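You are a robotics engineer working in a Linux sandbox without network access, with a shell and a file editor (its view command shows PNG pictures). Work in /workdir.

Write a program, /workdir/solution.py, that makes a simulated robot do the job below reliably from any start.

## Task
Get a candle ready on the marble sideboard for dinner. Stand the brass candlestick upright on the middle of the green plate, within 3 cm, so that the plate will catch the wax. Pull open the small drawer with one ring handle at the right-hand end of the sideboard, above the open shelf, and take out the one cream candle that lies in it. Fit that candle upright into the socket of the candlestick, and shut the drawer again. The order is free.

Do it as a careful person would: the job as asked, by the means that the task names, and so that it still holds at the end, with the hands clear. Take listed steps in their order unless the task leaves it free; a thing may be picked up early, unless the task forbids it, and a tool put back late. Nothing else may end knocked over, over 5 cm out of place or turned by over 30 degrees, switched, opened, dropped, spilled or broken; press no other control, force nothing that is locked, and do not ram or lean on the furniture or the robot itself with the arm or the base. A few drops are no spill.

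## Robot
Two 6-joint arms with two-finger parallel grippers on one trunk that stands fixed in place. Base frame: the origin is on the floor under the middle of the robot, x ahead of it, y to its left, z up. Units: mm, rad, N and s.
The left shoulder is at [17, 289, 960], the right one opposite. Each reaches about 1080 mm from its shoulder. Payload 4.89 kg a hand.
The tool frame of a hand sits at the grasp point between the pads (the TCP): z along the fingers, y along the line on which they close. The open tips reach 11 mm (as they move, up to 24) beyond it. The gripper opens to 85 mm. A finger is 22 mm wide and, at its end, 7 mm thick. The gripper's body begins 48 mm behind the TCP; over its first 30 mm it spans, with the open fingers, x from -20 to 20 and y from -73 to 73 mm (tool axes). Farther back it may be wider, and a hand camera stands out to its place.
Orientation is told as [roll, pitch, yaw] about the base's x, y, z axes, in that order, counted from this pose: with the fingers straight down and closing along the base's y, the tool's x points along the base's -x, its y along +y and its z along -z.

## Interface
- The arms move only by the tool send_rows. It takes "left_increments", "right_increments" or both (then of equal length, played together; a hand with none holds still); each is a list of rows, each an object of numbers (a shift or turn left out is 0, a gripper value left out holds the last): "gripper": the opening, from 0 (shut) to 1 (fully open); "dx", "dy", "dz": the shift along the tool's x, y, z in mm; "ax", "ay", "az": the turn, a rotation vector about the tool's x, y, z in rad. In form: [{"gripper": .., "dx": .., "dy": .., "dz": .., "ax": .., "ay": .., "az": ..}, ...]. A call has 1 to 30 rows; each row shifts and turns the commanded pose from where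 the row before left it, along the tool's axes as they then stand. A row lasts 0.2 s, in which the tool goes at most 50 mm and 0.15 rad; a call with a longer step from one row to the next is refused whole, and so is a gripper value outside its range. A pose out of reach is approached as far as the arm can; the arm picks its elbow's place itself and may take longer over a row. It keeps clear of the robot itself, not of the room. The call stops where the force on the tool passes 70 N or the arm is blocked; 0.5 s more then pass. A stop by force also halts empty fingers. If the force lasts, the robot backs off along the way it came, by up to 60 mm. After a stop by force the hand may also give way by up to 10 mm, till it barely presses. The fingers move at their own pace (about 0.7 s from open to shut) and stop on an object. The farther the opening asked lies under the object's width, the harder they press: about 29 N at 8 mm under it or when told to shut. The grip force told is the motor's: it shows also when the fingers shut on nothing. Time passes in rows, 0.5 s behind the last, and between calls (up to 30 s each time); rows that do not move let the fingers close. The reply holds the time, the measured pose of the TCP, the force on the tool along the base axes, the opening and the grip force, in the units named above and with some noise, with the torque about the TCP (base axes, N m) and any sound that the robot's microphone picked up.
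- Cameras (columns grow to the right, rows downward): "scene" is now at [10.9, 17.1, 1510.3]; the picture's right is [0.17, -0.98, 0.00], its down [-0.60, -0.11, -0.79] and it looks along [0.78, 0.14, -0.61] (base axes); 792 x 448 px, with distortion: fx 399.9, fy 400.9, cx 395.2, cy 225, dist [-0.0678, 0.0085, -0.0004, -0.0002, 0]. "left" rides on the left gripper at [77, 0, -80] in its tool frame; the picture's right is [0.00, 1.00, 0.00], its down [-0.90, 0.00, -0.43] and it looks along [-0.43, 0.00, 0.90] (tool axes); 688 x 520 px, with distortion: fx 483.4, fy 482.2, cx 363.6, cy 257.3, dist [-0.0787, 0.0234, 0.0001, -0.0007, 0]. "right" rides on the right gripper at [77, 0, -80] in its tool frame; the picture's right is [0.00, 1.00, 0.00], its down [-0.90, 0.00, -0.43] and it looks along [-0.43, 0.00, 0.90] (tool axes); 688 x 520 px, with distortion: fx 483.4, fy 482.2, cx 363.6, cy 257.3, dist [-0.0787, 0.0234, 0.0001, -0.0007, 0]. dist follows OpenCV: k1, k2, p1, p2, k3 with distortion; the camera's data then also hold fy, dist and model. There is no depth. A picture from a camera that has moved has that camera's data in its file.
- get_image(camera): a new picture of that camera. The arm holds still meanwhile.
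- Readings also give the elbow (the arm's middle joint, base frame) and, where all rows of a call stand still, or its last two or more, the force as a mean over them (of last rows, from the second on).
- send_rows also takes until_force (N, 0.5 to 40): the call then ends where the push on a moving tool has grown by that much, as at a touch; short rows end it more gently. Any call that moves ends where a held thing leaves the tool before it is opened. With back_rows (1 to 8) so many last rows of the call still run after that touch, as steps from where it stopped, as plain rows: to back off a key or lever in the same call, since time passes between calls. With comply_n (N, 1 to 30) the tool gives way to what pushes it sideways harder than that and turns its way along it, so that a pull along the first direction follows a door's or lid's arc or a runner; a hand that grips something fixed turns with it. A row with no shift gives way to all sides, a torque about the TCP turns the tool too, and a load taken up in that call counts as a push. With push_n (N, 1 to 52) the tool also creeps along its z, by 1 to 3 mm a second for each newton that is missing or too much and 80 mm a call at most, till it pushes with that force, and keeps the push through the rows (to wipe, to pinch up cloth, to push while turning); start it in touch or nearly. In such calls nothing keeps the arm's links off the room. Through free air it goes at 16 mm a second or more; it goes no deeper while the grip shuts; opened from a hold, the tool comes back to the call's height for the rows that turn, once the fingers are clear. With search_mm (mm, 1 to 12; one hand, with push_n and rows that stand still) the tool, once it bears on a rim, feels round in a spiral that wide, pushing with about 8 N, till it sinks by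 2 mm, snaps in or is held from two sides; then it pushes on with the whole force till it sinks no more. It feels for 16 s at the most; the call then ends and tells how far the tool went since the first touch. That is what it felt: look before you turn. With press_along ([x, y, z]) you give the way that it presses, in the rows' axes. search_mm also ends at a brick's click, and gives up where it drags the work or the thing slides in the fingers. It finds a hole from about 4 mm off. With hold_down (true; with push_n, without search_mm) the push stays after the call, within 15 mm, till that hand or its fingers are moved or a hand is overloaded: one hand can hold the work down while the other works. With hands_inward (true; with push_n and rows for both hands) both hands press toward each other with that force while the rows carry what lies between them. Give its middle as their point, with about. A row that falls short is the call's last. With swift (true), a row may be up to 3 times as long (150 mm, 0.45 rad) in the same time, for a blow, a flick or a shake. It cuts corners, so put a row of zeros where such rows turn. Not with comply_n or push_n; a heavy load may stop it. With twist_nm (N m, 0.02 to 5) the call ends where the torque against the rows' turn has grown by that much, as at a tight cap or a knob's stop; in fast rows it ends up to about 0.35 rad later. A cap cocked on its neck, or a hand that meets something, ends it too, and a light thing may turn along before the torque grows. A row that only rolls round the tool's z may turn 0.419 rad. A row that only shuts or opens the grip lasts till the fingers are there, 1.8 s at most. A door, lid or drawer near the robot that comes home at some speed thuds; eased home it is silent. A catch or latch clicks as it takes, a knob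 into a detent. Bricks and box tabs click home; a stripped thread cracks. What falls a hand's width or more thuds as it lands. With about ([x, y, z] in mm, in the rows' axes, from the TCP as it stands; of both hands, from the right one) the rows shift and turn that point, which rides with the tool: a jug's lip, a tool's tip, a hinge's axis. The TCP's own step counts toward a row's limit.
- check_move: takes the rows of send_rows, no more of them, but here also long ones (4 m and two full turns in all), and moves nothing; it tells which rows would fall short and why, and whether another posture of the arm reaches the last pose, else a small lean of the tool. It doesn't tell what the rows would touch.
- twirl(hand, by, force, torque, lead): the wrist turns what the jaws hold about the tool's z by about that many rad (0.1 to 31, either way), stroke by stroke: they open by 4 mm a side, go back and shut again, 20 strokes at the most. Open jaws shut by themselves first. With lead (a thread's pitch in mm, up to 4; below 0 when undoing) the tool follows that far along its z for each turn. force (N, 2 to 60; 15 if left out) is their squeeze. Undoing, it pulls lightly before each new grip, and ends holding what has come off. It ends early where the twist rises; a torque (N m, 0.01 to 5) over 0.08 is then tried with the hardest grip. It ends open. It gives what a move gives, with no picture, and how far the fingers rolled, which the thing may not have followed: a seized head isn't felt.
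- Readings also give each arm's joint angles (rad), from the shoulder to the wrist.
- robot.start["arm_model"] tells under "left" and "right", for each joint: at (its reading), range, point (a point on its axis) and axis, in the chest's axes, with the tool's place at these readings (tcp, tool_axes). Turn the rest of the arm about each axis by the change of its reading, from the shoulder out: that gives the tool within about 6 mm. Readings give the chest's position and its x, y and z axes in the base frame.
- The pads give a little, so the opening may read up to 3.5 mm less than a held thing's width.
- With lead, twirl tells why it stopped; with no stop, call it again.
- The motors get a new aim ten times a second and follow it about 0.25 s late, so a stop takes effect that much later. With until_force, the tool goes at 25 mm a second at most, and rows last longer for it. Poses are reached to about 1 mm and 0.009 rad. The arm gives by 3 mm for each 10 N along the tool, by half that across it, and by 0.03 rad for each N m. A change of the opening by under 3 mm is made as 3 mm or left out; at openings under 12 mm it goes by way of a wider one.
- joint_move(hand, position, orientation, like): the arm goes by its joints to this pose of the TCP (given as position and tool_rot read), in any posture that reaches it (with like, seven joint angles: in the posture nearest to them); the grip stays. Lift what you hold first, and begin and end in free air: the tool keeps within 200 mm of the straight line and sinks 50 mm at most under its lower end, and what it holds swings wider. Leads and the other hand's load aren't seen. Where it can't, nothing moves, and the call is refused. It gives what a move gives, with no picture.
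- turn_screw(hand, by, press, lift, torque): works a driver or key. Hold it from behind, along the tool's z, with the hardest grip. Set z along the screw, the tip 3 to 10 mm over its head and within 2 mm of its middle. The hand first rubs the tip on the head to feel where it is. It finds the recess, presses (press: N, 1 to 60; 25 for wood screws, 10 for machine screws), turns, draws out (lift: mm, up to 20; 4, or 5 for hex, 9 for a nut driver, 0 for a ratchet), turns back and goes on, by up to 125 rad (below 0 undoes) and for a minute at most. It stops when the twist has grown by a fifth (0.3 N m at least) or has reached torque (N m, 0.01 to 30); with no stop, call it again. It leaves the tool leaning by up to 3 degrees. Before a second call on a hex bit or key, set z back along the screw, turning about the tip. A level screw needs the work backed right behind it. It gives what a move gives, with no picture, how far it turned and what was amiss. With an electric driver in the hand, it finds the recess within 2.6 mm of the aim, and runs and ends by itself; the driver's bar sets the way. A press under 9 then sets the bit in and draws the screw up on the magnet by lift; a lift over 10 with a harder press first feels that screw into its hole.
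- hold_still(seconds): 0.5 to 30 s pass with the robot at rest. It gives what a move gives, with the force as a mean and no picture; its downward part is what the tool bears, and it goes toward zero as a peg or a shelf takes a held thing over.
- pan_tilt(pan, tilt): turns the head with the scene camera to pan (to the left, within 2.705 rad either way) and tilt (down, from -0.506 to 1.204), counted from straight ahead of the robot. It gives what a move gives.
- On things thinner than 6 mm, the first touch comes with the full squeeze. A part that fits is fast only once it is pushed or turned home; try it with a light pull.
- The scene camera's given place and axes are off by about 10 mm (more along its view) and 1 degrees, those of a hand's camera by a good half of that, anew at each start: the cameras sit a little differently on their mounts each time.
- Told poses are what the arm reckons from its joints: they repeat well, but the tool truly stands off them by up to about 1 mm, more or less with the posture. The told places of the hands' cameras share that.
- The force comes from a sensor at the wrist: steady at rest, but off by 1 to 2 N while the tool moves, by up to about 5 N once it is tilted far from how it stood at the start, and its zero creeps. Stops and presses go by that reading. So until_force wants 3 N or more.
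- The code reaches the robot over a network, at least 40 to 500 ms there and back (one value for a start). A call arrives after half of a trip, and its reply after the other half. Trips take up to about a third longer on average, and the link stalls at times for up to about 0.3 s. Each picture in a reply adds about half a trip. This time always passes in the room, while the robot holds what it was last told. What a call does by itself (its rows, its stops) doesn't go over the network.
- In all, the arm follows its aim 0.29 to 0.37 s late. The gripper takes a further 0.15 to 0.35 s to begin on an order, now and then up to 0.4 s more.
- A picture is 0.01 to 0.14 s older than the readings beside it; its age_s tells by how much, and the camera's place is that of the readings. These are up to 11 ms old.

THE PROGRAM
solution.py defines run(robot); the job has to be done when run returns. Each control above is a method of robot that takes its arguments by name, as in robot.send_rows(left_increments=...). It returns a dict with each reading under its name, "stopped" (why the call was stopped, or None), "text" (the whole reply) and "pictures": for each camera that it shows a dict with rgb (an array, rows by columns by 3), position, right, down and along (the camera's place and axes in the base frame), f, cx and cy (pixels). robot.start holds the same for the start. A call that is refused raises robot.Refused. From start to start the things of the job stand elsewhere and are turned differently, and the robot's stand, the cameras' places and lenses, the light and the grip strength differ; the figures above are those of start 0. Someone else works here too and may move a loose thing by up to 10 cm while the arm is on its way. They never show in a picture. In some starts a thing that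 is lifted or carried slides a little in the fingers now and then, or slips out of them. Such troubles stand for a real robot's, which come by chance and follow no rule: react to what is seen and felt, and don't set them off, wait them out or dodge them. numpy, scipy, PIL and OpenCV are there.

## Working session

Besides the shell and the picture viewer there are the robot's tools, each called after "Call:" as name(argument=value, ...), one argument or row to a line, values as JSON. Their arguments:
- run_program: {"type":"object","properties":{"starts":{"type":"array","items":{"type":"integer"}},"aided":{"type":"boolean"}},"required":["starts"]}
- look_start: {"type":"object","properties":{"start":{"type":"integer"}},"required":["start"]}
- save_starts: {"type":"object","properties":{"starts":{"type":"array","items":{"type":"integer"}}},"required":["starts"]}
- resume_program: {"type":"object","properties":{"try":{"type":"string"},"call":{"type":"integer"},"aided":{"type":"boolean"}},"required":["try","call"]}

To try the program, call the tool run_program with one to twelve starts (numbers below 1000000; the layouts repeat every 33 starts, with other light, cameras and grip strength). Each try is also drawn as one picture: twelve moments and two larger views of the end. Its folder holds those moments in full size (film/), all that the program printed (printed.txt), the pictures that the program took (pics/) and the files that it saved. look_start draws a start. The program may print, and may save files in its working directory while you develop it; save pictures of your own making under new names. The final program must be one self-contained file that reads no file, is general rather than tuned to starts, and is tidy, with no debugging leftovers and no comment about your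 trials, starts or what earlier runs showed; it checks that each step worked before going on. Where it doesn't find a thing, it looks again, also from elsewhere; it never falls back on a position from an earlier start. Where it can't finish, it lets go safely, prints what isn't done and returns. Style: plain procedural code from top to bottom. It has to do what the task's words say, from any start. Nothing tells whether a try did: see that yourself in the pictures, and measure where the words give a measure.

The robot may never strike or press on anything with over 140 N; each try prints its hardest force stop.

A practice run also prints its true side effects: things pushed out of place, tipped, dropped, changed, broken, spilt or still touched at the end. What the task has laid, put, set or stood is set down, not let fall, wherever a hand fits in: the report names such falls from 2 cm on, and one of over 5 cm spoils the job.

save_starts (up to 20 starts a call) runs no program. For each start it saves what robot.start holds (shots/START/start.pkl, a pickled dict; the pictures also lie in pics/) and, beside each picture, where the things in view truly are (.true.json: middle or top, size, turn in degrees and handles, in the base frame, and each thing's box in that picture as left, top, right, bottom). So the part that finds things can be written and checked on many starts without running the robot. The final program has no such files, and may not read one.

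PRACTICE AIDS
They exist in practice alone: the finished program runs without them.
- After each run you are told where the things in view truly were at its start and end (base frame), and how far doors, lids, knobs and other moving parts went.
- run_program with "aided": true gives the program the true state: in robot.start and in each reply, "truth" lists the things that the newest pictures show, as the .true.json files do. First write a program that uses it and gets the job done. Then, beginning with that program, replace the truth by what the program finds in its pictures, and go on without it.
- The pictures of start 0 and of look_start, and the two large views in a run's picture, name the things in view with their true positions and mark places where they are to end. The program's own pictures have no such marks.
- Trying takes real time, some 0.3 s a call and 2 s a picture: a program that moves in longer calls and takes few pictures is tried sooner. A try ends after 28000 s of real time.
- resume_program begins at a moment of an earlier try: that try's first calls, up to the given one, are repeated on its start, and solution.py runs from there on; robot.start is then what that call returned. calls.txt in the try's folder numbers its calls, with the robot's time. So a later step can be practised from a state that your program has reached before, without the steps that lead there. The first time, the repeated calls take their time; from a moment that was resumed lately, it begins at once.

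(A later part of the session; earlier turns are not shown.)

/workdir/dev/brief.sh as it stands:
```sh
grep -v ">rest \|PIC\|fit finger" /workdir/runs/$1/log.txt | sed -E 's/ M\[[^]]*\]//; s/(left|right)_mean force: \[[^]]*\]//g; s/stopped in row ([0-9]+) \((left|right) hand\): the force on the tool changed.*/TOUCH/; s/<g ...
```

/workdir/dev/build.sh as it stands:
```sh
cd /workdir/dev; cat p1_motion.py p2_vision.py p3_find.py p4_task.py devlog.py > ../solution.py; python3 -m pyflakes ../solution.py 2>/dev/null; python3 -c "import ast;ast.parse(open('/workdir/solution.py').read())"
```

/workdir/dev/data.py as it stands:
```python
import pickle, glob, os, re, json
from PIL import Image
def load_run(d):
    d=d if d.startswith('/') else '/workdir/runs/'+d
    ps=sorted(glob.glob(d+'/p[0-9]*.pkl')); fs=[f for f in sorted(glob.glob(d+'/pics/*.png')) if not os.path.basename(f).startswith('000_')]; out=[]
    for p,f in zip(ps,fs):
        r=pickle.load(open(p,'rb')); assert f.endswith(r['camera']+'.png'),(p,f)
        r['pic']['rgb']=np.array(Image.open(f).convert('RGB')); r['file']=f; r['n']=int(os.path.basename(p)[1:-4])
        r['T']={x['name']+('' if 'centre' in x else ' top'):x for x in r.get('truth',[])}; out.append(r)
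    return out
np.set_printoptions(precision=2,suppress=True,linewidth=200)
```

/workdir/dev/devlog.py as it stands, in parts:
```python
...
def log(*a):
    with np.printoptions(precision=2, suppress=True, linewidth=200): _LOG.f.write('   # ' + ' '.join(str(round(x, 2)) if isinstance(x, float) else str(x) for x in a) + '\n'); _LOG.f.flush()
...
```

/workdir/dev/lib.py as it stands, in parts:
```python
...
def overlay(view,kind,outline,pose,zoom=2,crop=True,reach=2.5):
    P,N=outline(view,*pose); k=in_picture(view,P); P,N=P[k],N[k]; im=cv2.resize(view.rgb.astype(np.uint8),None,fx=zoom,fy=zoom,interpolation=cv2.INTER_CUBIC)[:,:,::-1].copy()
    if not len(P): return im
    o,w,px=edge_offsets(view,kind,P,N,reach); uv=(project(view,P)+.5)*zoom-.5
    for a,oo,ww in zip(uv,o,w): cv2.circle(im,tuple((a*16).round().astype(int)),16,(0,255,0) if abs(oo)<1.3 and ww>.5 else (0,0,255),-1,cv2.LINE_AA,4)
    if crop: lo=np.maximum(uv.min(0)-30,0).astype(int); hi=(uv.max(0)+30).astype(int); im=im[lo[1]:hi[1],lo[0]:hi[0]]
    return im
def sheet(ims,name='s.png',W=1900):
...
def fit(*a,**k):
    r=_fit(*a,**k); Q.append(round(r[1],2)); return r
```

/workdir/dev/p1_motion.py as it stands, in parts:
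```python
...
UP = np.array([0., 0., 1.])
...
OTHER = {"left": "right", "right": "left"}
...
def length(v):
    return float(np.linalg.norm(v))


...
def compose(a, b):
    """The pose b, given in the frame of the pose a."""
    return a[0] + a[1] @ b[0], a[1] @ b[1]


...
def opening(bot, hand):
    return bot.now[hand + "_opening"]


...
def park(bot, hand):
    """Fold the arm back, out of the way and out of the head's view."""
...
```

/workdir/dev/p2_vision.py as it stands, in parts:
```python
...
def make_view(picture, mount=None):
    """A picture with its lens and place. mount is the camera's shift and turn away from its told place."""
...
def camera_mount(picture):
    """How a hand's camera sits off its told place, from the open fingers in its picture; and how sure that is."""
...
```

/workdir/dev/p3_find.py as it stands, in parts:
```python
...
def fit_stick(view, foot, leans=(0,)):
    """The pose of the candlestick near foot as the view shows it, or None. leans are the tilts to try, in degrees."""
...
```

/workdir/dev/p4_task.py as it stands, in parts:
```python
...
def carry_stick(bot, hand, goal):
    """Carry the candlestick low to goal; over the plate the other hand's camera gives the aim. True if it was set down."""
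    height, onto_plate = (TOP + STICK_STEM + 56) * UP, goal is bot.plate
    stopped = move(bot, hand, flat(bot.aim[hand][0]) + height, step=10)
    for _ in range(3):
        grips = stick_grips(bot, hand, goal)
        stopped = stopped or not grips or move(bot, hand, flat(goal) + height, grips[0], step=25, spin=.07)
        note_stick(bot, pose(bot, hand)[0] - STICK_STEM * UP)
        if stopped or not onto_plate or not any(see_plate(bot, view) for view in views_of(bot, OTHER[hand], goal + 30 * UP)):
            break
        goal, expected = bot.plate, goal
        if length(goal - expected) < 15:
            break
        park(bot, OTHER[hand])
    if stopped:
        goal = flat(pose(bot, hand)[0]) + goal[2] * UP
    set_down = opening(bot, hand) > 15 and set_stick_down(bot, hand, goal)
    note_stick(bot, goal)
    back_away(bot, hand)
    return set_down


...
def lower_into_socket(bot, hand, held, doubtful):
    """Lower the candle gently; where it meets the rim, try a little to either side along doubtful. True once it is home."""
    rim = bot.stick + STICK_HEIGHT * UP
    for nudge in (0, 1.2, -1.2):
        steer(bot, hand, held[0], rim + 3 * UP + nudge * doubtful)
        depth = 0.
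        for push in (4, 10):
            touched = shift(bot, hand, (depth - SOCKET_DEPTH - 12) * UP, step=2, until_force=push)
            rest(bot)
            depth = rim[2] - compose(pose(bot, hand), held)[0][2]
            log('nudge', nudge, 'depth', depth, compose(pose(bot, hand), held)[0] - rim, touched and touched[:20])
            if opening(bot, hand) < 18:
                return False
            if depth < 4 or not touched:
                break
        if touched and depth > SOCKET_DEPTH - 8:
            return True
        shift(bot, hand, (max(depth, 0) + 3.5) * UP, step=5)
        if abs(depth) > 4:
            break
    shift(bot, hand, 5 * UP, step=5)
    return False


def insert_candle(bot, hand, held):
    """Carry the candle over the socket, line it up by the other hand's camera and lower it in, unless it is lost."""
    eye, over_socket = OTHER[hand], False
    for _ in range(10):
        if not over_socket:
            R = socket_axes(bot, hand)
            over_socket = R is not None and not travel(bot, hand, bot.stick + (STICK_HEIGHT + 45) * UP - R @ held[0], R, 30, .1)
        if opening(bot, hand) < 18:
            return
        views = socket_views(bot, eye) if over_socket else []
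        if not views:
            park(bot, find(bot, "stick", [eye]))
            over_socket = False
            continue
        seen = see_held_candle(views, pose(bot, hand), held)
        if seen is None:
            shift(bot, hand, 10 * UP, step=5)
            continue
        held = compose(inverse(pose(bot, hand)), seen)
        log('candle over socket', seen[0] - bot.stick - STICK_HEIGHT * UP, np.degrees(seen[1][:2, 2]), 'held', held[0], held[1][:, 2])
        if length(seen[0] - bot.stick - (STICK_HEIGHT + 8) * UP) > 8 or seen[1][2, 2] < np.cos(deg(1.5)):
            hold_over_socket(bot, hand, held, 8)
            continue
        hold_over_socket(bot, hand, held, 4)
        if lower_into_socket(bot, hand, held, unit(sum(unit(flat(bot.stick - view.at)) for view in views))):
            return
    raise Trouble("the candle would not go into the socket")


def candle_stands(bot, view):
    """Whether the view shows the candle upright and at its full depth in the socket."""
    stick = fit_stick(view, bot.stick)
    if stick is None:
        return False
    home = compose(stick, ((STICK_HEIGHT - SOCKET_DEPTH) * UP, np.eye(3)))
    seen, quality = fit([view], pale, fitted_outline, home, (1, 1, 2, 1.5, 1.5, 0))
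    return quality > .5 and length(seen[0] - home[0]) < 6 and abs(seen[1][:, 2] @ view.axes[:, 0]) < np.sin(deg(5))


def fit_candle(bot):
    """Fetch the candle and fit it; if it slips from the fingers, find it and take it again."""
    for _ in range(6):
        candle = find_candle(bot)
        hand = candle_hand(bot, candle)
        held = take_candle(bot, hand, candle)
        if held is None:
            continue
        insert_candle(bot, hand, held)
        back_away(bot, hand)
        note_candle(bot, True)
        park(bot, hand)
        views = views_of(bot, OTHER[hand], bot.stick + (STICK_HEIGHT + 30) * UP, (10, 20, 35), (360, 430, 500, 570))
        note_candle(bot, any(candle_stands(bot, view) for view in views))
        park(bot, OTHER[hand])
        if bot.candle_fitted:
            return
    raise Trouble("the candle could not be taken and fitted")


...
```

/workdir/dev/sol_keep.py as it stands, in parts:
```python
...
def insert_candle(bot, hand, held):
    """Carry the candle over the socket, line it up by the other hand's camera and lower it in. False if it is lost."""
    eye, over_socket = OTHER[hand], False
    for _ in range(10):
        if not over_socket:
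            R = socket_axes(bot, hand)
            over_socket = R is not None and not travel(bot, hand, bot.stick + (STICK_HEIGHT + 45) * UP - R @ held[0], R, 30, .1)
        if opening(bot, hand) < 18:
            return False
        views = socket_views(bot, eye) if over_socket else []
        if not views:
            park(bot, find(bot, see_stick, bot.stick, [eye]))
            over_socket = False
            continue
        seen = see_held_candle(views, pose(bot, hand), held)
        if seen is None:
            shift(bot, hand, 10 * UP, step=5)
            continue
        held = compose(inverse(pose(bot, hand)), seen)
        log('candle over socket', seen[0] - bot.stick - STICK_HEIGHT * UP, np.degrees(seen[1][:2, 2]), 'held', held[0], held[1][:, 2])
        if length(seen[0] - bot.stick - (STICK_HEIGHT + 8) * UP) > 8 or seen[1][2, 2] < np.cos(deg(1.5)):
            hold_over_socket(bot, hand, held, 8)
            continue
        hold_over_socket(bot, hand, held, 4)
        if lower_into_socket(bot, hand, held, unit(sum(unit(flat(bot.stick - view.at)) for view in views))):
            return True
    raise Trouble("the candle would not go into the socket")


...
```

View /workdir/runs/016_start60/film.png

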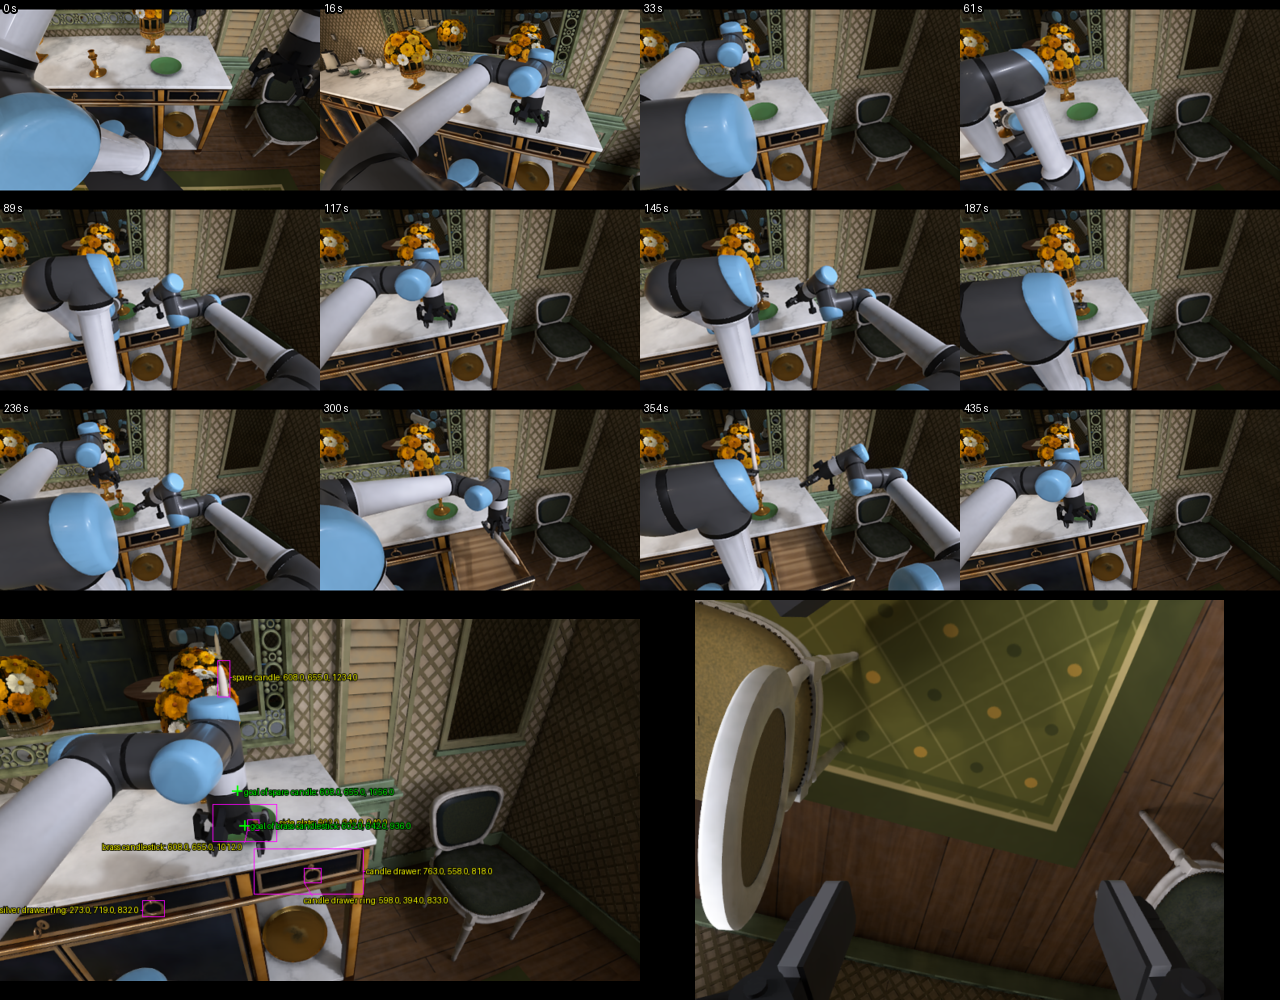

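```bash
cd /workdir; grep -v ">rest \|PIC" runs/016_start60/log.txt | sed -E 's/ M\[[^]]*\]//; s/<genexpr>>//g' | cut -c1-130 | head -90; sh dev/brief.sh 016_start57 150 | sed -n 18,52p
```

```text
   # fit finger 0.68 [ 391.54   65.16 1231.9 ] err 
1 survey>park>travel t5 r [344.0, -421.9, 1115.6] F[-0.1, 0.1, -0.1] op85.1/0.0  
   # fit finger 0.72 [ 320.34  345.19 1335.45] err 
2 survey>park>travel t9 l [343.2, 421.2, 1116.0] F[0.0, -0.1, 0.1] op85.1/0.1  
   # fit slab 0.99 [602.75 388.79   0.  ] err 
   # fit plate 0.34 [584.81 657.25 929.7 ] err 
   # fit clear_stick 0.65 [263.52 912.53 925.23] err 
5 survey>head_views t14 l [343.3, 421.3, 1116.0] F[-0.1, 0.1, 0.4] op85.1/0.0 {'pan': 1.091, 'tilt': 0.55} 
   # fit plate 0.31 [613.06 641.92 929.74] err 
8 survey>head_views t18 l [343.3, 421.3, 1116.0] F[-0.1, 0.2, 0.1] op85.1/0.1 {'pan': 0.49100000000000005, 'tilt': 0.55} 
   # fit plate 0.47 [608.36 645.07 930.24] err 
11 survey>views_of>travel t23 l [463.1, 208.0, 1115.2] F[0.4, 0.4, -0.9] op85.1/0.1  
   # fit finger 0.94 [ 466.03  209.45 1102.25] err 
   # fit slab 0.94 [600.19 395.09   0.  ] err 
   # fit ring 0.81 [595.21 391.76 835.96] err 
14 survey>park>travel t27 l [343.1, 421.4, 1115.9] F[0.1, 0.4, -0.5] op85.1/0.1  
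15 stand_stick>find>views_of>travel t29 l [488.2, 595.6, 1185.8] F[-0.5, 0.1, -0.8] op85.1/0.2  
   # fit plate 0.92 [601.82 643.98 931.02] err 
   # fit clear_stick 0.14 [677.04 806.4  925.79] err 
   # fit clear_stick 0.18 [661.7  793.23 945.85] err 
20 stand_stick>park>travel t38 l [342.7, 421.7, 1115.3] F[-0.3, 0.6, -0.1] op85.1/0.1  
21 stand_stick>find>views_of>travel t41 l [213.8, 792.5, 1179.5] F[-0.4, 0.1, 0.6] op85.1/0.1  
   # fit clear_stick 0.94 [255.68 904.13 930.38] err 
24 stand_stick>park>travel t47 l [342.7, 421.9, 1116.3] F[0.6, 0.7, -0.7] op85.1/0.1  
25 stand_stick>take_stick>travel t51 l [247.2, 783.6, 1067.5] F[1.0, -1.3, 0.9] op85.1/0.1  
   # fit clear_stick 0.82 [255.14 902.59 931.14] err 
28 stand_stick>take_stick>move t55 l [251.5, 846.5, 1041.0] F[0.7, -0.6, 1.2] op85.1/0.1  
   # fit clear_stick 0.75 [255.04 902.66 931.02] err 
31 stand_stick>take_stick>move t60 l [255.6, 902.3, 1018.6] F[0.4, -1.5, 0.8] op85.1/0.2 {'until_force': 6} 
33 stand_stick>take_stick>set_fingers t64 l [256.0, 902.4, 1018.4] F[0.8, 1.4, 1.6] op26.4/29.6  left_mean force: [0.56, -1.06, 1.
34 stand_stick>carry_stick>move t66 l [256.3, 902.3, 1074.5] F[0.5, 0.1, -6.0] op26.4/30.1  
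35 stand_stick>carry_stick>move t70 l [602.6, 643.3, 1075.0] F[0.1, -0.8, -6.4] op26.4/29.6  
36 stand_stick>carry_stick>views_of>travel t77 r [578.0, 383.8, 1100.6] F[1.0, -1.5, 0.6] op85.1/0.1  
37 stand_stick>carry_stick>views_of>travel t79 r [537.4, 435.8, 1082.2] F[1.3, -2.0, 0.0] op85.1/0.1  
   # fit finger 0.65 [ 540.75  448.18 1082.46] err 
   # fit plate 0.73 [605.36 655.1  931.32] err 
40 stand_stick>carry_stick>set_stick_down>move t83 l [606.2, 654.8, 1074.3] F[-0.6, -1.0, -5.5] op26.4/30.1  
42 stand_stick>carry_stick>set_stick_down>move t88 l [606.0, 655.3, 1024.6] F[-0.5, -0.8, -4.5] op26.4/30.3 {'until_force': 4} sto
44 stand_stick>carry_stick>back_away>set_fingers t91 l [605.6, 655.0, 1025.2] F[-0.5, -1.2, 0.1] op85.1/0.1  left_mean force: [-0.
45 stand_stick>carry_stick>back_away t93 l [500.7, 594.6, 1072.8] F[0.2, -0.8, 0.4] op85.1/0.1  
46 stand_stick>park>travel t99 l [342.2, 421.4, 1116.0] F[-0.2, 0.3, 0.0] op85.1/0.0  
47 stand_stick>find>views_of>travel t103 l [485.6, 602.6, 1185.4] F[-0.3, 0.5, -0.1] op85.1/0.1  
   # fit plate 0.79 [602.54 644.1  930.66] err 
   # fit clear_stick 0.86 [606.83 656.14 937.15] err 
52 stand_stick>park>travel t110 l [342.9, 420.3, 1115.7] F[0.6, 1.3, 0.0] op85.1/0.1  
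53 stand_stick>park>travel t117 r [409.8, -404.0, 1149.3] F[-0.2, -0.4, 0.7] op85.1/0.2  
54 stand_stick>park>travel t119 r [342.8, -421.5, 1117.6] F[-0.7, -0.7, -0.2] op85.1/0.0  
55 stand_stick>take_stick>travel t122 l [502.4, 593.1, 1072.8] F[0.7, -1.4, 0.0] op85.1/0.1  
   # fit clear_stick 0.82 [605.61 655.31 937.48] err 
58 stand_stick>take_stick>move t126 l [557.6, 625.6, 1046.3] F[-0.4, -1.9, 0.1] op85.1/0.0  
   # fit clear_stick 0.8 [605.16 655.66 937.54] err 
61 stand_stick>take_stick>move t131 l [604.8, 654.5, 1023.7] F[0.3, -1.5, 0.2] op85.1/0.0 {'until_force': 6} 
63 stand_stick>take_stick>set_fingers t134 l [604.8, 654.5, 1023.8] F[0.8, -1.6, 0.6] op26.4/29.4  left_mean force: [0.57, -1.36, 
64 stand_stick>carry_stick>move t136 l [604.3, 655.1, 1073.3] F[0.8, -0.8, -6.0] op26.4/30.2  
65 stand_stick>carry_stick>move t137 l [602.4, 643.5, 1073.8] F[0.4, -1.4, -6.2] op26.4/29.9  
66 stand_stick>carry_stick>views_of>travel t145 r [579.0, 384.6, 1101.7] F[1.0, -1.2, 1.2] op85.1/0.0  
67 stand_stick>carry_stick>views_of>travel t146 r [537.8, 435.6, 1082.8] F[1.1, -1.4, 1.1] op85.1/0.1  
   # fit finger 0.68 [ 541.45  448.09 1083.02] err 
   # fit plate 0.76 [605.39 654.85 931.51] err 
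70 stand_stick>carry_stick>set_stick_down>move t150 l [605.3, 653.8, 1073.7] F[0.4, -1.0, -6.2] op26.4/29.4  
72 stand_stick>carry_stick>set_stick_down>move t155 l [605.2, 654.2, 1023.7] F[1.0, -0.4, -4.6] op26.4/30.2 {'until_force': 4} sto
74 stand_stick>carry_stick>back_away>set_fingers t158 l [605.4, 654.5, 1023.6] F[0.0, -0.7, 0.3] op85.1/0.0  left_mean force: [0.1
75 stand_stick>carry_stick>back_away t160 l [501.1, 594.1, 1071.9] F[0.6, -0.9, -0.7] op85.1/0.0  
76 stand_stick>park>travel t165 l [342.5, 423.2, 1117.8] F[0.6, 0.9, 0.2] op85.1/0.1  
77 stand_stick>find>views_of>travel t169 l [486.0, 604.5, 1186.6] F[-0.1, 0.0, 0.0] op85.1/0.1  
   # fit plate 0.84 [602.26 644.08 930.38] err 
   # fit clear_stick 0.86 [606.73 655.79 937.14] err 
82 stand_stick>park>travel t176 l [342.3, 423.0, 1117.2] F[0.1, 0.7, -0.2] op85.1/0.0  
83 stand_stick>park>travel t182 r [410.1, -404.5, 1151.2] F[0.1, -0.3, 1.0] op85.1/0.1  
84 stand_stick>park>travel t184 r [343.6, -422.1, 1118.6] F[0.4, 0.0, 0.8] op85.1/0.1  
85 stand_stick>take_stick>travel t187 l [503.5, 594.7, 1073.2] F[0.5, -0.7, 0.0] op85.1/0.1  
   # fit clear_stick 0.78 [605.93 655.42 937.64] err 
88 stand_stick>take_stick>move t191 l [558.0, 627.2, 1046.3] F[-0.1, -1.0, -0.1] op85.1/0.1  
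   # fit clear_stick 0.8 [605.63 655.17 937.61] err 
91 stand_stick>take_stick>move t196 l [605.7, 655.1, 1023.6] F[-0.3, -2.0, -0.1] op85.1/0.0 {'until_force': 6} 
93 stand_stick>take_stick>set_fingers t200 l [605.7, 655.0, 1023.6] F[0.7, -2.5, 0.1] op26.4/29.6  left_mean force: [0.11, -2.18, 
94 stand_stick>carry_stick>move t202 l [605.7, 655.8, 1073.9] F[0.4, -0.5, -6.9] op26.4/29.8  
95 stand_stick>carry_stick>move t203 l [602.9, 644.7, 1073.8] F[0.2, -1.2, -6.5] op26.4/30.2  
96 stand_stick>carry_stick>views_of>travel t211 r [579.2, 383.8, 1102.5] F[1.3, -0.7, 0.7] op85.1/0.0  
97 stand_stick>carry_stick>views_of>travel t212 r [537.7, 435.0, 1083.4] F[0.9, -0.7, 1.2] op85.1/0.1  
   # fit finger 0.65 [ 541.28  447.15 1083.65] err 
   # fit plate 0.69 [605.04 654.4  931.62] err 
100 stand_stick>carry_stick>set_stick_down>move t216 l [605.9, 655.4, 1073.7] F[0.1, -0.9, -6.6] op26.4/30.3  
102 stand_stick>carry_stick>set_stick_down>move t221 l [605.8, 654.9, 1023.6] F[0.6, -0.8, -4.3] op26.4/29.9 {'until_force': 4} st
104 stand_stick>carry_stick>back_away>set_fingers t224 l [606.0, 655.0, 1024.3] F[0.9, -0.9, 0.0] op85.1/0.2  left_mean force: [0.
105 stand_stick>carry_stick>back_away t226 l [501.2, 595.0, 1072.7] F[0.5, -1.0, -0.3] op85.1/0.0  
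106 stand_stick>park>travel t232 l [340.6, 421.6, 1115.5] F[0.2, 0.6, -0.1] op85.1/0.1  
107 stand_stick>find>views_of>travel t236 l [484.1, 603.3, 1185.2] F[0.3, 0.8, -0.3] op85.1/0.1  
   # fit plate 0.84 [602.27 644.32 930.47] err 
   # fit clear_stick 0.87 [607.07 656.4  937.01] err 
19 stand_stick>take_stick>travel t48 l [868.0, 349.7, 1067.1] F[0.4, 1.1, -0.1] op85.1/0.0  
   # fit clear_stick 0.85 [988.09 357.3  929.45] err 
22 stand_stick>take_stick>move t51 l [932.2, 354.3, 1040.7] F[0.1, 0.6, -0.2] op85.1/0.0  
   # fit clear_stick 0.75 [988.41 357.26 929.18] err 
25 stand_stick>take_stick>move t56 l [988.4, 357.9, 1017.9] F[0.2, 1.0, -0.4] op85.1/0.1 {'until_force': 6} 
27 stand_stick>take_stick>set_fingers t59 l [988.3, 358.1, 1018.1] F[0.1, 1.6, 0.1] op26.2/41.2   
28 stand_stick>carry_stick>move t61 l [988.5, 357.9, 1074.1] F[0.5, 0.9, -6.6] op26.2/40.7  
29 stand_stick>carry_stick>move t66 l [801.0, -67.3, 1073.5] F[0.1, -0.1, -6.9] op26.2/40.6  
30 stand_stick>carry_stick>views_of>travel t70 r [637.8, -145.4, 1134.5] F[1.1, -0.6, -0.4] op85.1/0.0  
   # fit plate 0.84 [802.19 -66.95 927.59] err 
33 stand_stick>carry_stick>set_stick_down>move t72 l [801.7, -66.4, 1073.9] F[0.0, -1.0, -7.0] op26.2/40.7  
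35 stand_stick>carry_stick>set_stick_down>move t76 l [801.6, -66.7, 1049.7] F[0.3, -0.6, -4.0] op26.2/40.8 {'until_force': 4} TOUCH
   # EARLY 25.7
37 stand_stick>carry_stick>set_stick_down>set_fingers t78 l [802.1, -66.8, 1048.5] F[0.3, -0.8, -6.8] op34.9/0.2   
38 stand_stick>carry_stick>set_stick_down>move t81 l [802.1, -66.2, 1024.3] F[0.0, -0.5, -0.4] op34.9/0.1  
39 stand_stick>carry_stick>back_away>set_fingers t82 l [802.2, -66.3, 1024.3] F[0.1, -0.5, -0.7] op85.1/0.1   
40 stand_stick>carry_stick>back_away t85 l [693.9, -13.9, 1073.0] F[0.3, -0.7, -0.7] op85.1/0.0  
41 stand_stick>park>travel t90 l [343.6, 422.1, 1119.7] F[0.1, -0.2, -0.1] op85.1/0.1  
42 stand_stick>find>views_of>travel t91 r [683.8, -123.4, 1185.5] F[0.7, 0.5, -0.2] op85.1/0.0  
   # fit plate 0.92 [800.76 -67.5  927.97] err 
   # fit clear_stick 0.91 [813.34 -70.64 934.32] err 
47 stand_stick>park>travel t99 r [342.4, -421.1, 1116.7] F[0.8, -0.1, 0.3] op85.1/0.1  
48 stand_stick>take_stick>travel t103 r [698.5, -108.1, 1072.7] F[2.8, -0.8, -1.6] op85.1/0.1  
   # fit clear_stick 0.76 [814.4  -70.55 934.51] err 
51 stand_stick>take_stick>move t107 r [761.5, -88.1, 1046.3] F[2.1, -1.0, -1.1] op85.1/0.0  
   # fit clear_stick 0.61 [814.36 -70.57 934.51] err 
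54 stand_stick>take_stick>move t112 r [814.4, -72.3, 1023.7] F[2.1, 0.1, -1.3] op85.1/0.0 {'until_force': 6} 
56 stand_stick>take_stick>set_fingers t115 r [814.2, -72.2, 1023.9] F[1.6, 0.8, -1.0] op25.3/40.8   
57 stand_stick>carry_stick>move t117 r [814.8, -71.9, 1073.4] F[2.2, -0.5, -7.5] op25.3/39.9  
58 stand_stick>carry_stick>move t118 r [801.9, -68.7, 1073.6] F[2.3, -0.2, -7.7] op25.3/40.4  
59 stand_stick>carry_stick>views_of>travel t123 l [651.1, 32.2, 1136.0] F[0.6, -0.7, -0.8] op85.1/0.0  
   # fit plate 0.68 [800.08 -69.4  929.33] err 
62 stand_stick>carry_stick>set_stick_down>move t126 r [801.1, -70.5, 1073.4] F[2.7, -1.0, -7.4] op25.3/40.8  
64 stand_stick>carry_stick>set_stick_down>move t130 r [801.5, -70.4, 1027.6] F[2.4, -0.2, -4.5] op25.3/40.4 {'until_force': 4} TOUCH
66 stand_stick>carry_stick>back_away>set_fingers t133 r [801.7, -70.3, 1027.3] F[2.0, -1.2, -1.3] op84.8/0.0   
```

```bash
cd /workdir; cat > dev/t16.py <<'EOF'
exec(open('/workdir/dev/lib.py').read())
import sys
ims=[]
for s in (57,62,55,61,52):
    d='/workdir/runs/016_start%d'%s; Rs=load_run(d)
    r=[r for r in Rs if r['who'].startswith('fit_candle><genexpr>')][-1]
    m,q=camera_mount(r['pic']); v=make_view(r['pic'],m if q>.68 else None)
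    L=open(d+'/log.txt').read(); ft=[l for l in L.split('\n') if 'fit fitted' in l][-1]; foot=np.array(ft.split('[')[1].split(']')[0].split(),float)-120*UP
    st=fit_stick(v,foot); home=compose(st,(120*UP,np.eye(3)))
    seen,q2=fit([v],pale,fitted_outline,home,(1,1,2,1.5,1.5,0)); print(s,q,q2,seen[0]-home[0],np.degrees(seen[1][:2,2]),length(v.at-foot))
    ims.append(overlay(v,pale,fitted_outline,seen,1.3,False))
sheet(ims[:4])
EOF
python3 dev/t16.py
```

```text
57 0.7314814814814815 0.6413373860182371 [-0.41 -0.49  0.45] [ 0.28 -0.07] 435.9283410485634
62 0.8055555555555556 0.5822784810126582 [-0.1   0.39  0.69] [-1.65  1.33] 431.6710777914213
55 0.8240740740740741 0.6430868167202572 [-0.4   1.1   0.43] [-3.85  2.37] 425.0762980947609
61 0.5 0.6636636636636637 [ 0.05  0.48 -0.24] [-0.75  0.36] 429.3189338941388
52 0.9259259259259259 0.6981132075471698 [-0.64 -0.06  0.19] [-3.04  1.94] 429.07067668894626
```

View /workdir/dev/s.png

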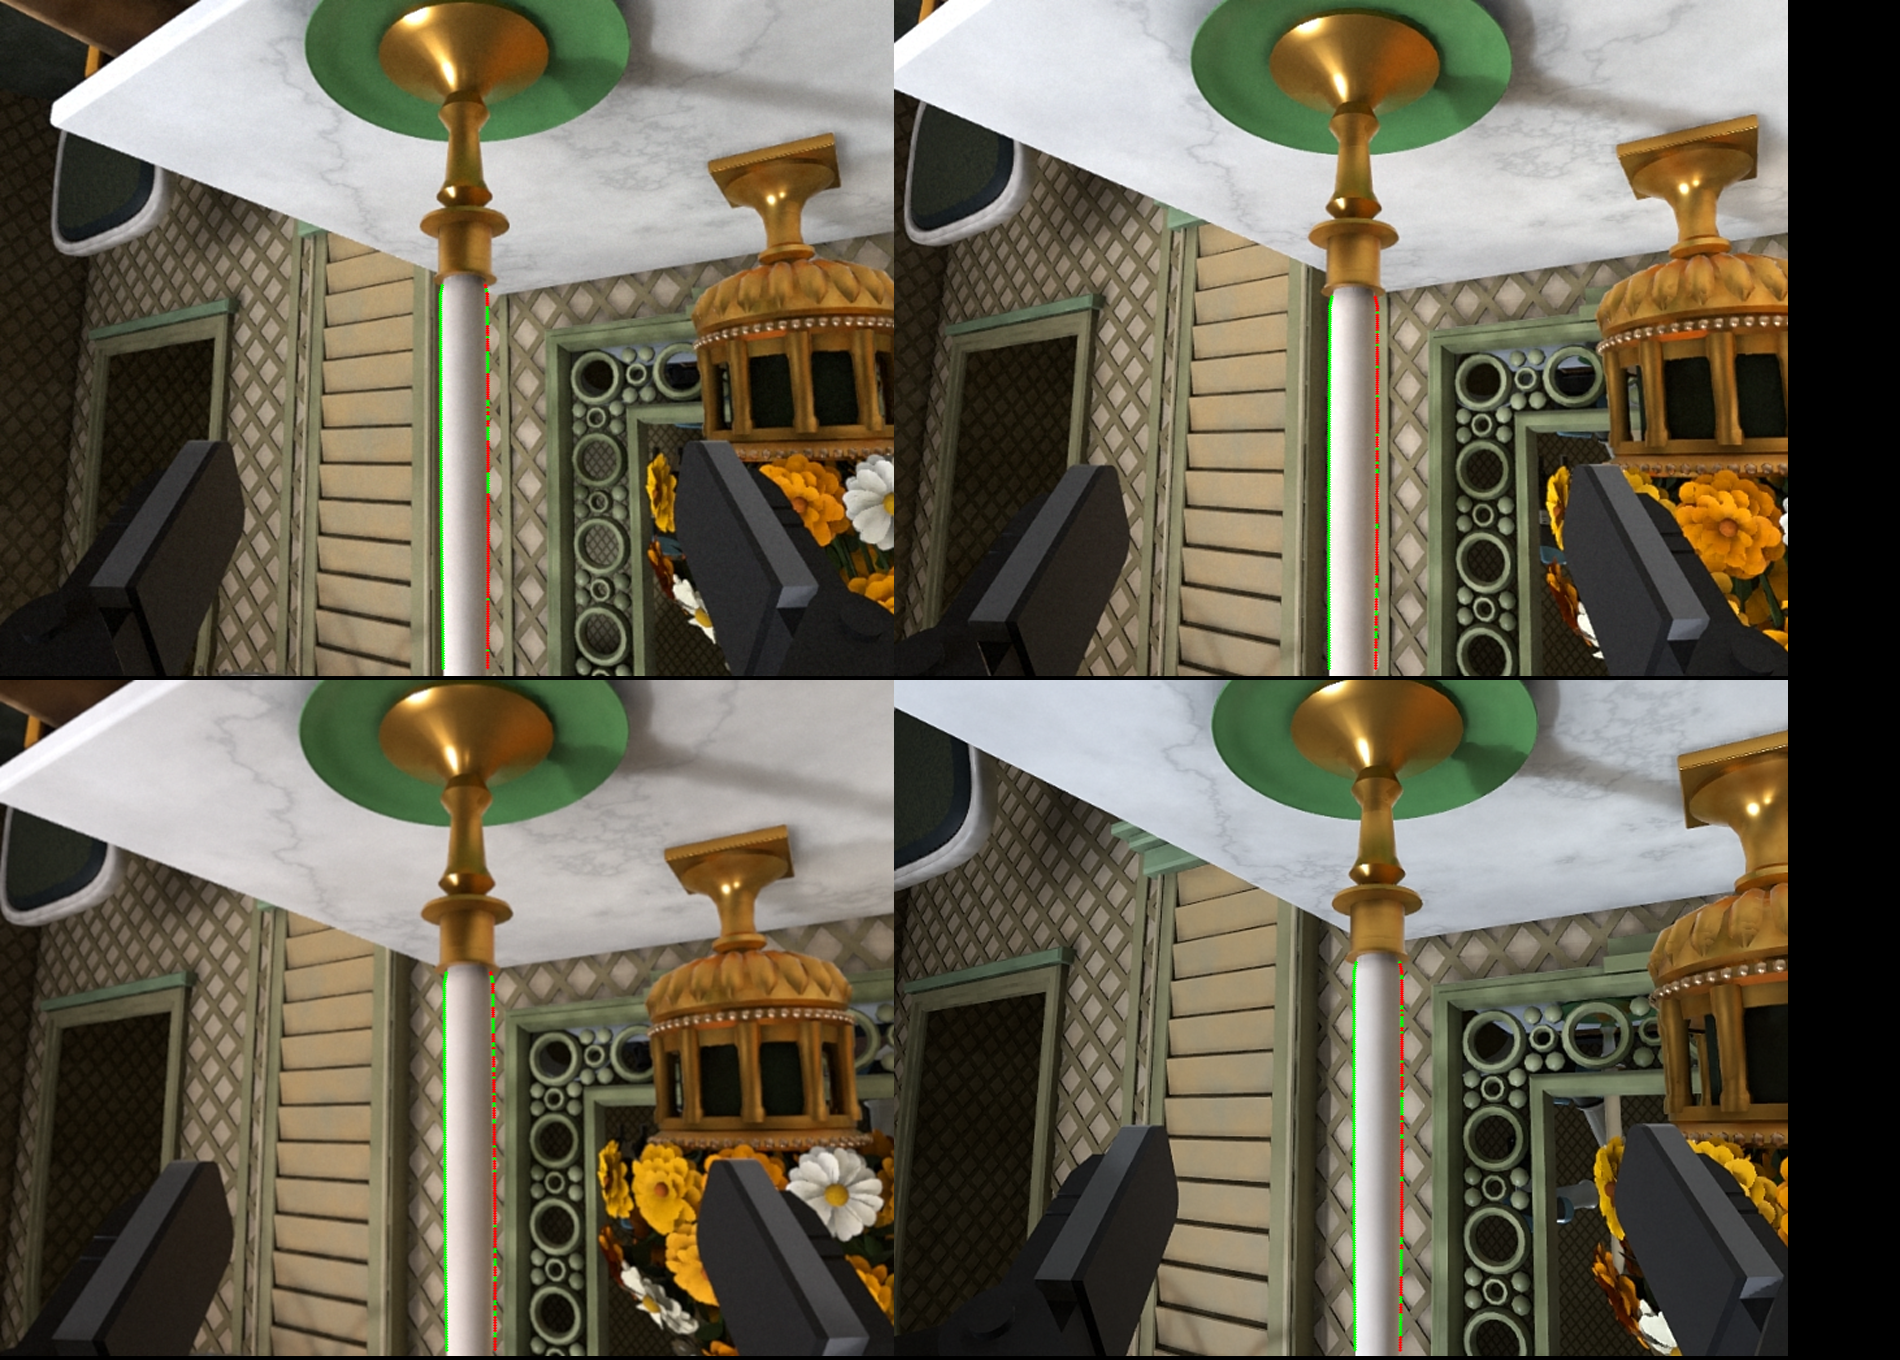

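```bash
cd /workdir/dev; python3 - <<'EOF'
def sub(f,a,b):
    s=open(f).read(); assert s.count(a)==1,(f,a,s.count(a)); open(f,'w').write(s.replace(a,b))
f='p4_task.py'
sub(f,'''    """Carry the candlestick low to goal; over the plate the other hand's camera gives the aim. True if it was set down."""''',
'''    """Carry the candlestick low to goal; the other hand looks whether the plate is still there. True if it was set down."""''')
sub(f,'''        goal, expected = bot.plate, goal
        if length(goal - expected) < 15:
            break
        park(bot, OTHER[hand])
''','''        if length(bot.plate - goal) < 25:
            break
        goal = bot.plate
        park(bot, OTHER[hand])
''')
sub(f,'''and lower it in, unless it is lost."""''','''and lower it in. False if it is lost."""''')
sub(f,'''        if opening(bot, hand) < 18:
            return
        views =''','''        if opening(bot, hand) < 18:
            return False
        views =''')
sub(f,'''for view in views))):
            return
''','''for view in views))):
            return True
''')
sub(f,'''def candle_stands(bot, view):
    """Whether the view shows the candle upright and at its full depth in the socket."""''','''def candle_stands(bot, view, least):
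    """Whether the view shows at least so much of the outline of a candle that stands upright in the socket."""''')
sub(f,'return quality > .5 and length(seen[0] - home[0]) < 6','return quality > least and length(seen[0] - home[0]) < 6')
sub(f,'''        insert_candle(bot, hand, held)
''','''        felt_home = insert_candle(bot, hand, held)
''')
sub(f,'any(candle_stands(bot, view) for','any(candle_stands(bot, view, .4 if felt_home else .6) for')
EOF
cat harness.py h1.py; cat ../runs/016_start55/calls.txt | sed -n 1,5p; sh brief.sh 016_start55 170 | sed -n 28,100p
```

```text
import pickle as _pk, glob as _gl
def rebuild(robot, run_dir, call):
    """bot as it was in an aided dev run"""
    from PIL import Image
    n=int(run_dir.split('start')[1]); s=_pk.load(open('/workdir/shots/%d/start.pkl'%(n%33),'rb'))
    robot.start={**s,**{k:v for k,v in robot.start.items() if k not in ('pictures',)}}
    d='/workdir/runs/'+run_dir; ps=sorted(_gl.glob(d+'/p[0-9]*.pkl')); fs=[f for f in sorted(_gl.glob(d+'/pics/*.png')) if '/000_' not in f]
    now=robot.hold_still(seconds=.5); robot.start.update(now); bot=connect(robot); T={}
    for hand in SIDE: bot.base[hand]=connect(Record(start=s)).base[hand]
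    for p,f in zip(ps,fs):
        r=_pk.load(open(p,'rb')); c=r['camera']
        if int(p[-7:-4])>call: break
        T.update({x['name']+('' if 'centre' in x else ' top'):x for x in r.get('truth',[])})
        if c!='scene' and r[c+'_opening']>84 and bot.mount_quality[c]<.93:
            r['pic']['rgb']=np.array(Image.open(f).convert('RGB')); m,q=camera_mount(r['pic'])
            if q>bot.mount_quality[c]: bot.mount[c],bot.mount_quality[c]=m,q
    D=T['candle drawer']; U=-unit(D['axis']); note_board(bot,np.array(D['handles'][0])+U*D['now'],axes_at(heading_of(U))); bot.drawer_out=D['now']
    bot.plate=np.array(T['side plate top']['top']); bot.things['plate']=[(bot.plate,PLATE_RADIUS,TOP,TOP+PLATE_RIM)]; bot.clutter=0.
    b=T['brass candlestick']; note_stick(bot,np.array([*b['centre'][:2],b['foot_top_z'][0]]))
    return bot
def tell(bot,name,cam='scene'):
    bot.robot.get_image(camera=cam); x=bot.robot.truth[name]; print(name,x['centre'],x['tilt'])
def run(robot):
    bot=rebuild(robot,'011_start2',30); goal=np.array([879.,2,930])
    shift(bot,'left',14*UP,step=5); set_stick_down(bot,'left',goal); tell(bot,'brass candlestick','left'); back_away(bot,'left'); tell(bot,'brass candlestick','left')
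1 3.5 s send_rows
2 6.9 s send_rows
3 8.1 s hold_still
4 8.3 s get_image
5 13.6 s send_rows
35 stand_stick>park>travel t80 l [344.1, 423.2, 1113.3] F[0.5, -0.3, 0.3] op85.1/0.0  
36 stand_stick>find>views_of>travel t82 r [748.2, -98.6, 1186.3] F[-1.8, -1.4, -0.7] op85.1/0.1  
   # fit plate 0.9 [866.14 -43.23 929.47] err 
   # fit clear_stick 0.87 [866.22 -43.33 935.83] err 
41 stand_stick>park>travel t92 r [342.6, -420.9, 1116.7] F[-0.8, -1.1, 0.7] op85.1/0.1  
42 open_drawer>look_at_ring>travel t97 r [679.9, -193.8, 863.2] F[-4.8, -1.7, -3.5] op85.1/0.1  
   # fit ring 0.86 [ 752.6  -194.85  831.9 ] err 
45 open_drawer t100 r [738.6, -194.0, 838.2] F[-4.3, -1.5, -3.9] op75.3/0.1  
46 open_drawer>set_fingers t102 r [738.6, -195.1, 838.3] F[-4.9, -5.5, -3.4] op55.7/39.7   
47 open_drawer t104 r [714.8, -195.1, 855.5] F[-2.6, -5.1, -7.3] op55.7/40.1  
48 open_drawer t110 r [339.3, -194.9, 865.7] F[2.3, -2.4, 0.7] op55.7/40.2  
49 open_drawer>set_fingers t113 r [339.1, -195.0, 865.5] F[-1.6, -0.8, -0.9] op74.8/0.0   
50 open_drawer>shift>move t114 r [338.8, -193.7, 1023.7] F[-2.2, -1.0, -1.0] op74.8/0.0  
51 open_drawer>park>travel t117 r [342.6, -420.3, 1117.0] F[-0.8, -0.9, 0.1] op84.8/0.1  
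52 fit_candle>find_candle>views_of>travel t119 r [480.4, -193.6, 1148.3] F[-1.3, -0.9, -1.0] op84.8/0.1  
   # fit candle 0.56 [ 468.45 -230.31  807.51] err 
   # fit candle 0.6 [ 467.59 -229.74  807.3 ] err 
   # fit candle 0.98 [ 819.76 -233.24  805.51] err 
   # fit candle 0.99 [ 819.51 -233.2   805.72] err 
55 fit_candle>take_candle>travel t125 r [638.8, -232.4, 915.7] F[-1.5, -0.6, -0.6] op50.1/0.0  
   # fit candle 0.98 [ 821.38 -233.04  805.69] err 
58 fit_candle>take_candle>move t128 r [660.9, -232.5, 836.6] F[-1.8, -1.0, -0.2] op50.1/0.0  
60 fit_candle>take_candle>move t132 r [660.5, -232.2, 817.9] F[-1.6, -1.2, 0.0] op50.1/0.1 {'until_force': 4} TOUCH
62 fit_candle>take_candle>shift>move t134 r [660.2, -232.4, 822.3] F[-1.7, -1.7, -0.5] op50.1/0.0  
63 fit_candle>take_candle>set_fingers t136 r [660.2, -232.3, 822.5] F[-1.8, -1.8, 0.2] op23.2/40.1   
64 fit_candle>take_candle t140 r [551.3, -232.2, 907.9] F[-0.2, -0.5, -1.5] op23.2/40.2  
65 fit_candle>take_candle>move t142 r [550.9, -231.7, 1038.7] F[-1.0, -0.6, -1.9] op23.2/39.8  
66 fit_candle>insert_candle>travel t150 r [805.9, -88.6, 1325.5] F[-3.5, -2.1, -1.7] op23.2/39.7  
67 fit_candle>insert_candle>travel t153 r [859.9, -58.1, 1292.5] F[-3.1, -2.8, -0.8] op23.2/39.5  
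68 fit_candle>insert_candle>socket_views>travel t159 l [729.3, -43.6, 1176.5] F[0.7, 1.3, 1.5] op85.1/0.1  
   # fit clear_stick 0.95 [868.76 -41.34 936.68] err 
71 fit_candle>insert_candle>socket_views>travel t166 l [866.2, 93.1, 1177.9] F[1.0, 2.0, -0.8] op85.1/0.0  
   # fit clear_stick 0.95 [867.32 -42.32 936.69] err 
   # fit butt 0.98 [ 868.1   -44.86 1130.36] err 
   # fit butt 0.98 [ 868.1   -44.85 1130.36] err 
   # candle over socket [ 0.29 -3.06 42.36] [0.29 0.34] held [-152.09   -0.4    57.77] [ 0.97 -0.   -0.26]
74 fit_candle>insert_candle>hold_over_socket>shift>move t171 r [859.9, -58.2, 1292.3] F[-2.5, -1.8, -0.9] op23.2/40.0   
75 fit_candle>insert_candle>hold_over_socket>move t172 r [859.7, -56.1, 1291.0] F[-2.5, -2.9, -1.2] op23.2/39.7  
76 fit_candle>insert_candle>hold_over_socket>shift>move t175 r [860.3, -55.9, 1256.2] F[-3.3, -2.7, -1.3] op23.2/40.1 {'until_force': 5} 
77 fit_candle>insert_candle>socket_views>travel t176 l [867.4, 94.7, 1177.5] F[1.2, 1.3, -1.1] op85.1/0.0  
   # fit clear_stick 0.9 [867.49 -42.25 936.8 ] err 
80 fit_candle>insert_candle>socket_views>travel t183 l [731.2, -41.3, 1176.9] F[1.4, 1.2, 1.6] op85.1/0.0  
   # fit clear_stick 0.95 [868.96 -41.18 936.63] err 
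   # fit butt 0.99 [ 869.7   -42.28 1094.55] err 
   # fit butt 0.99 [ 869.69  -42.29 1094.55] err 
   # candle over socket [ 1.79 -0.58  6.55] [-0.1   0.24] held [-151.67   -0.71   57.78] [ 0.97 -0.   -0.26]
83 fit_candle>insert_candle>hold_over_socket>shift>move t188 r [860.4, -56.0, 1256.0] F[-2.8, -2.7, -1.3] op23.2/39.6   
84 fit_candle>insert_candle>hold_over_socket>move t189 r [860.7, -57.0, 1254.4] F[-2.7, -2.5, -0.7] op23.2/39.6  
85 fit_candle>insert_candle>hold_over_socket>shift>move t190 r [861.0, -57.2, 1251.3] F[-3.3, -2.8, -0.5] op23.2/39.6 {'until_force': 5} 
   # miss [-2.12  0.4   0.95]
87 fit_candle>insert_candle>lower_into_socket>steer>shift>move t192 r [858.7, -56.4, 1252.3] F[-3.2, -2.4, -0.8] op23.2/39.6  
   # miss [ 0.08 -0.3   0.05]
89 fit_candle>insert_candle>lower_into_socket>shift>move t198 r [858.4, -56.4, 1217.2] F[-3.3, -2.7, 0.9] op23.2/40.4 {'until_force': 4} TOUCH
   # nudge 0 depth 32.13 [ -0.32   0.55 -32.13] stopped in row 21 (r
91 fit_candle>insert_candle>lower_into_socket>shift>move t201 r [858.0, -56.7, 1217.2] F[-3.0, -2.6, 1.1] op23.2/39.7 {'until_force': 10} TOUCH
   # nudge 0 depth 32.09 [ -0.5    0.52 -32.09] stopped in row 5 (ri
93 fit_candle>back_away>set_fingers t204 r [858.6, -56.5, 1216.9] F[-3.6, -2.9, 0.0] op85.1/0.1   
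94 fit_candle>back_away t206 r [785.7, -159.4, 1249.6] F[-2.9, -3.0, 0.1] op85.1/0.1  
95 fit_candle>park>travel t211 r [343.6, -422.7, 1118.4] F[-0.2, -1.2, -0.5] op85.1/0.0  
96 fit_candle>views_of>travel t213 l [656.3, 80.8, 1194.8] F[1.7, 1.6, 1.1] op85.1/0.1  
   # fit clear_stick 0.83 [869.43 -42.79 936.37] err 
   # fit fitted 0.63 [ 868.95  -41.81 1056.77] err 
99 fit_candle>park>travel t219 l [346.3, 425.0, 1111.7] F[0.8, 0.0, 0.1] op85.1/0.1  
100 shut_drawer>travel t222 r [335.5, -127.7, 980.0] F[-1.9, -0.7, -0.7] op0.0/32.4  
101 shut_drawer>move t228 r [335.0, -127.3, 860.4] F[-1.3, -1.0, -0.9] op0.0/32.9 {'until_force': 8} 
102 shut_drawer t244 r [720.7, -125.7, 847.3] F[-8.6, -3.1, -3.9] op0.0/30.0 {'until_force': 25} 
103 shut_drawer>move t251 r [736.7, -125.7, 847.5] F[-12.4, -2.4, -3.5] op0.0/30.0 {'until_force': 15} 
104 shut_drawer>move t254 r [736.6, -125.6, 847.5] F[-5.2, -3.3, -3.4] op0.0/31.7 {'until_force': 15} TOUCH
105 shut_drawer>shift>move t255 r [677.2, -126.0, 877.2] F[-3.4, -2.1, -4.2] op0.0/32.3  
106 shut_drawer>look_at_ring>travel t257 r [683.5, -195.0, 861.8] F[-3.6, -1.9, -3.8] op85.1/0.1  
   # fit ring 0.88 [ 751.73 -194.81  832.15] err 
109 shut_drawer>park>travel t263 r [341.9, -422.4, 1112.3] F[-0.1, -1.5, -0.1] op85.1/0.0  
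110 stand_stick>find>views_of>travel t268 r [745.4, -98.8, 1186.9] F[-1.6, -1.2, 0.8] op85.1/0.0  
```

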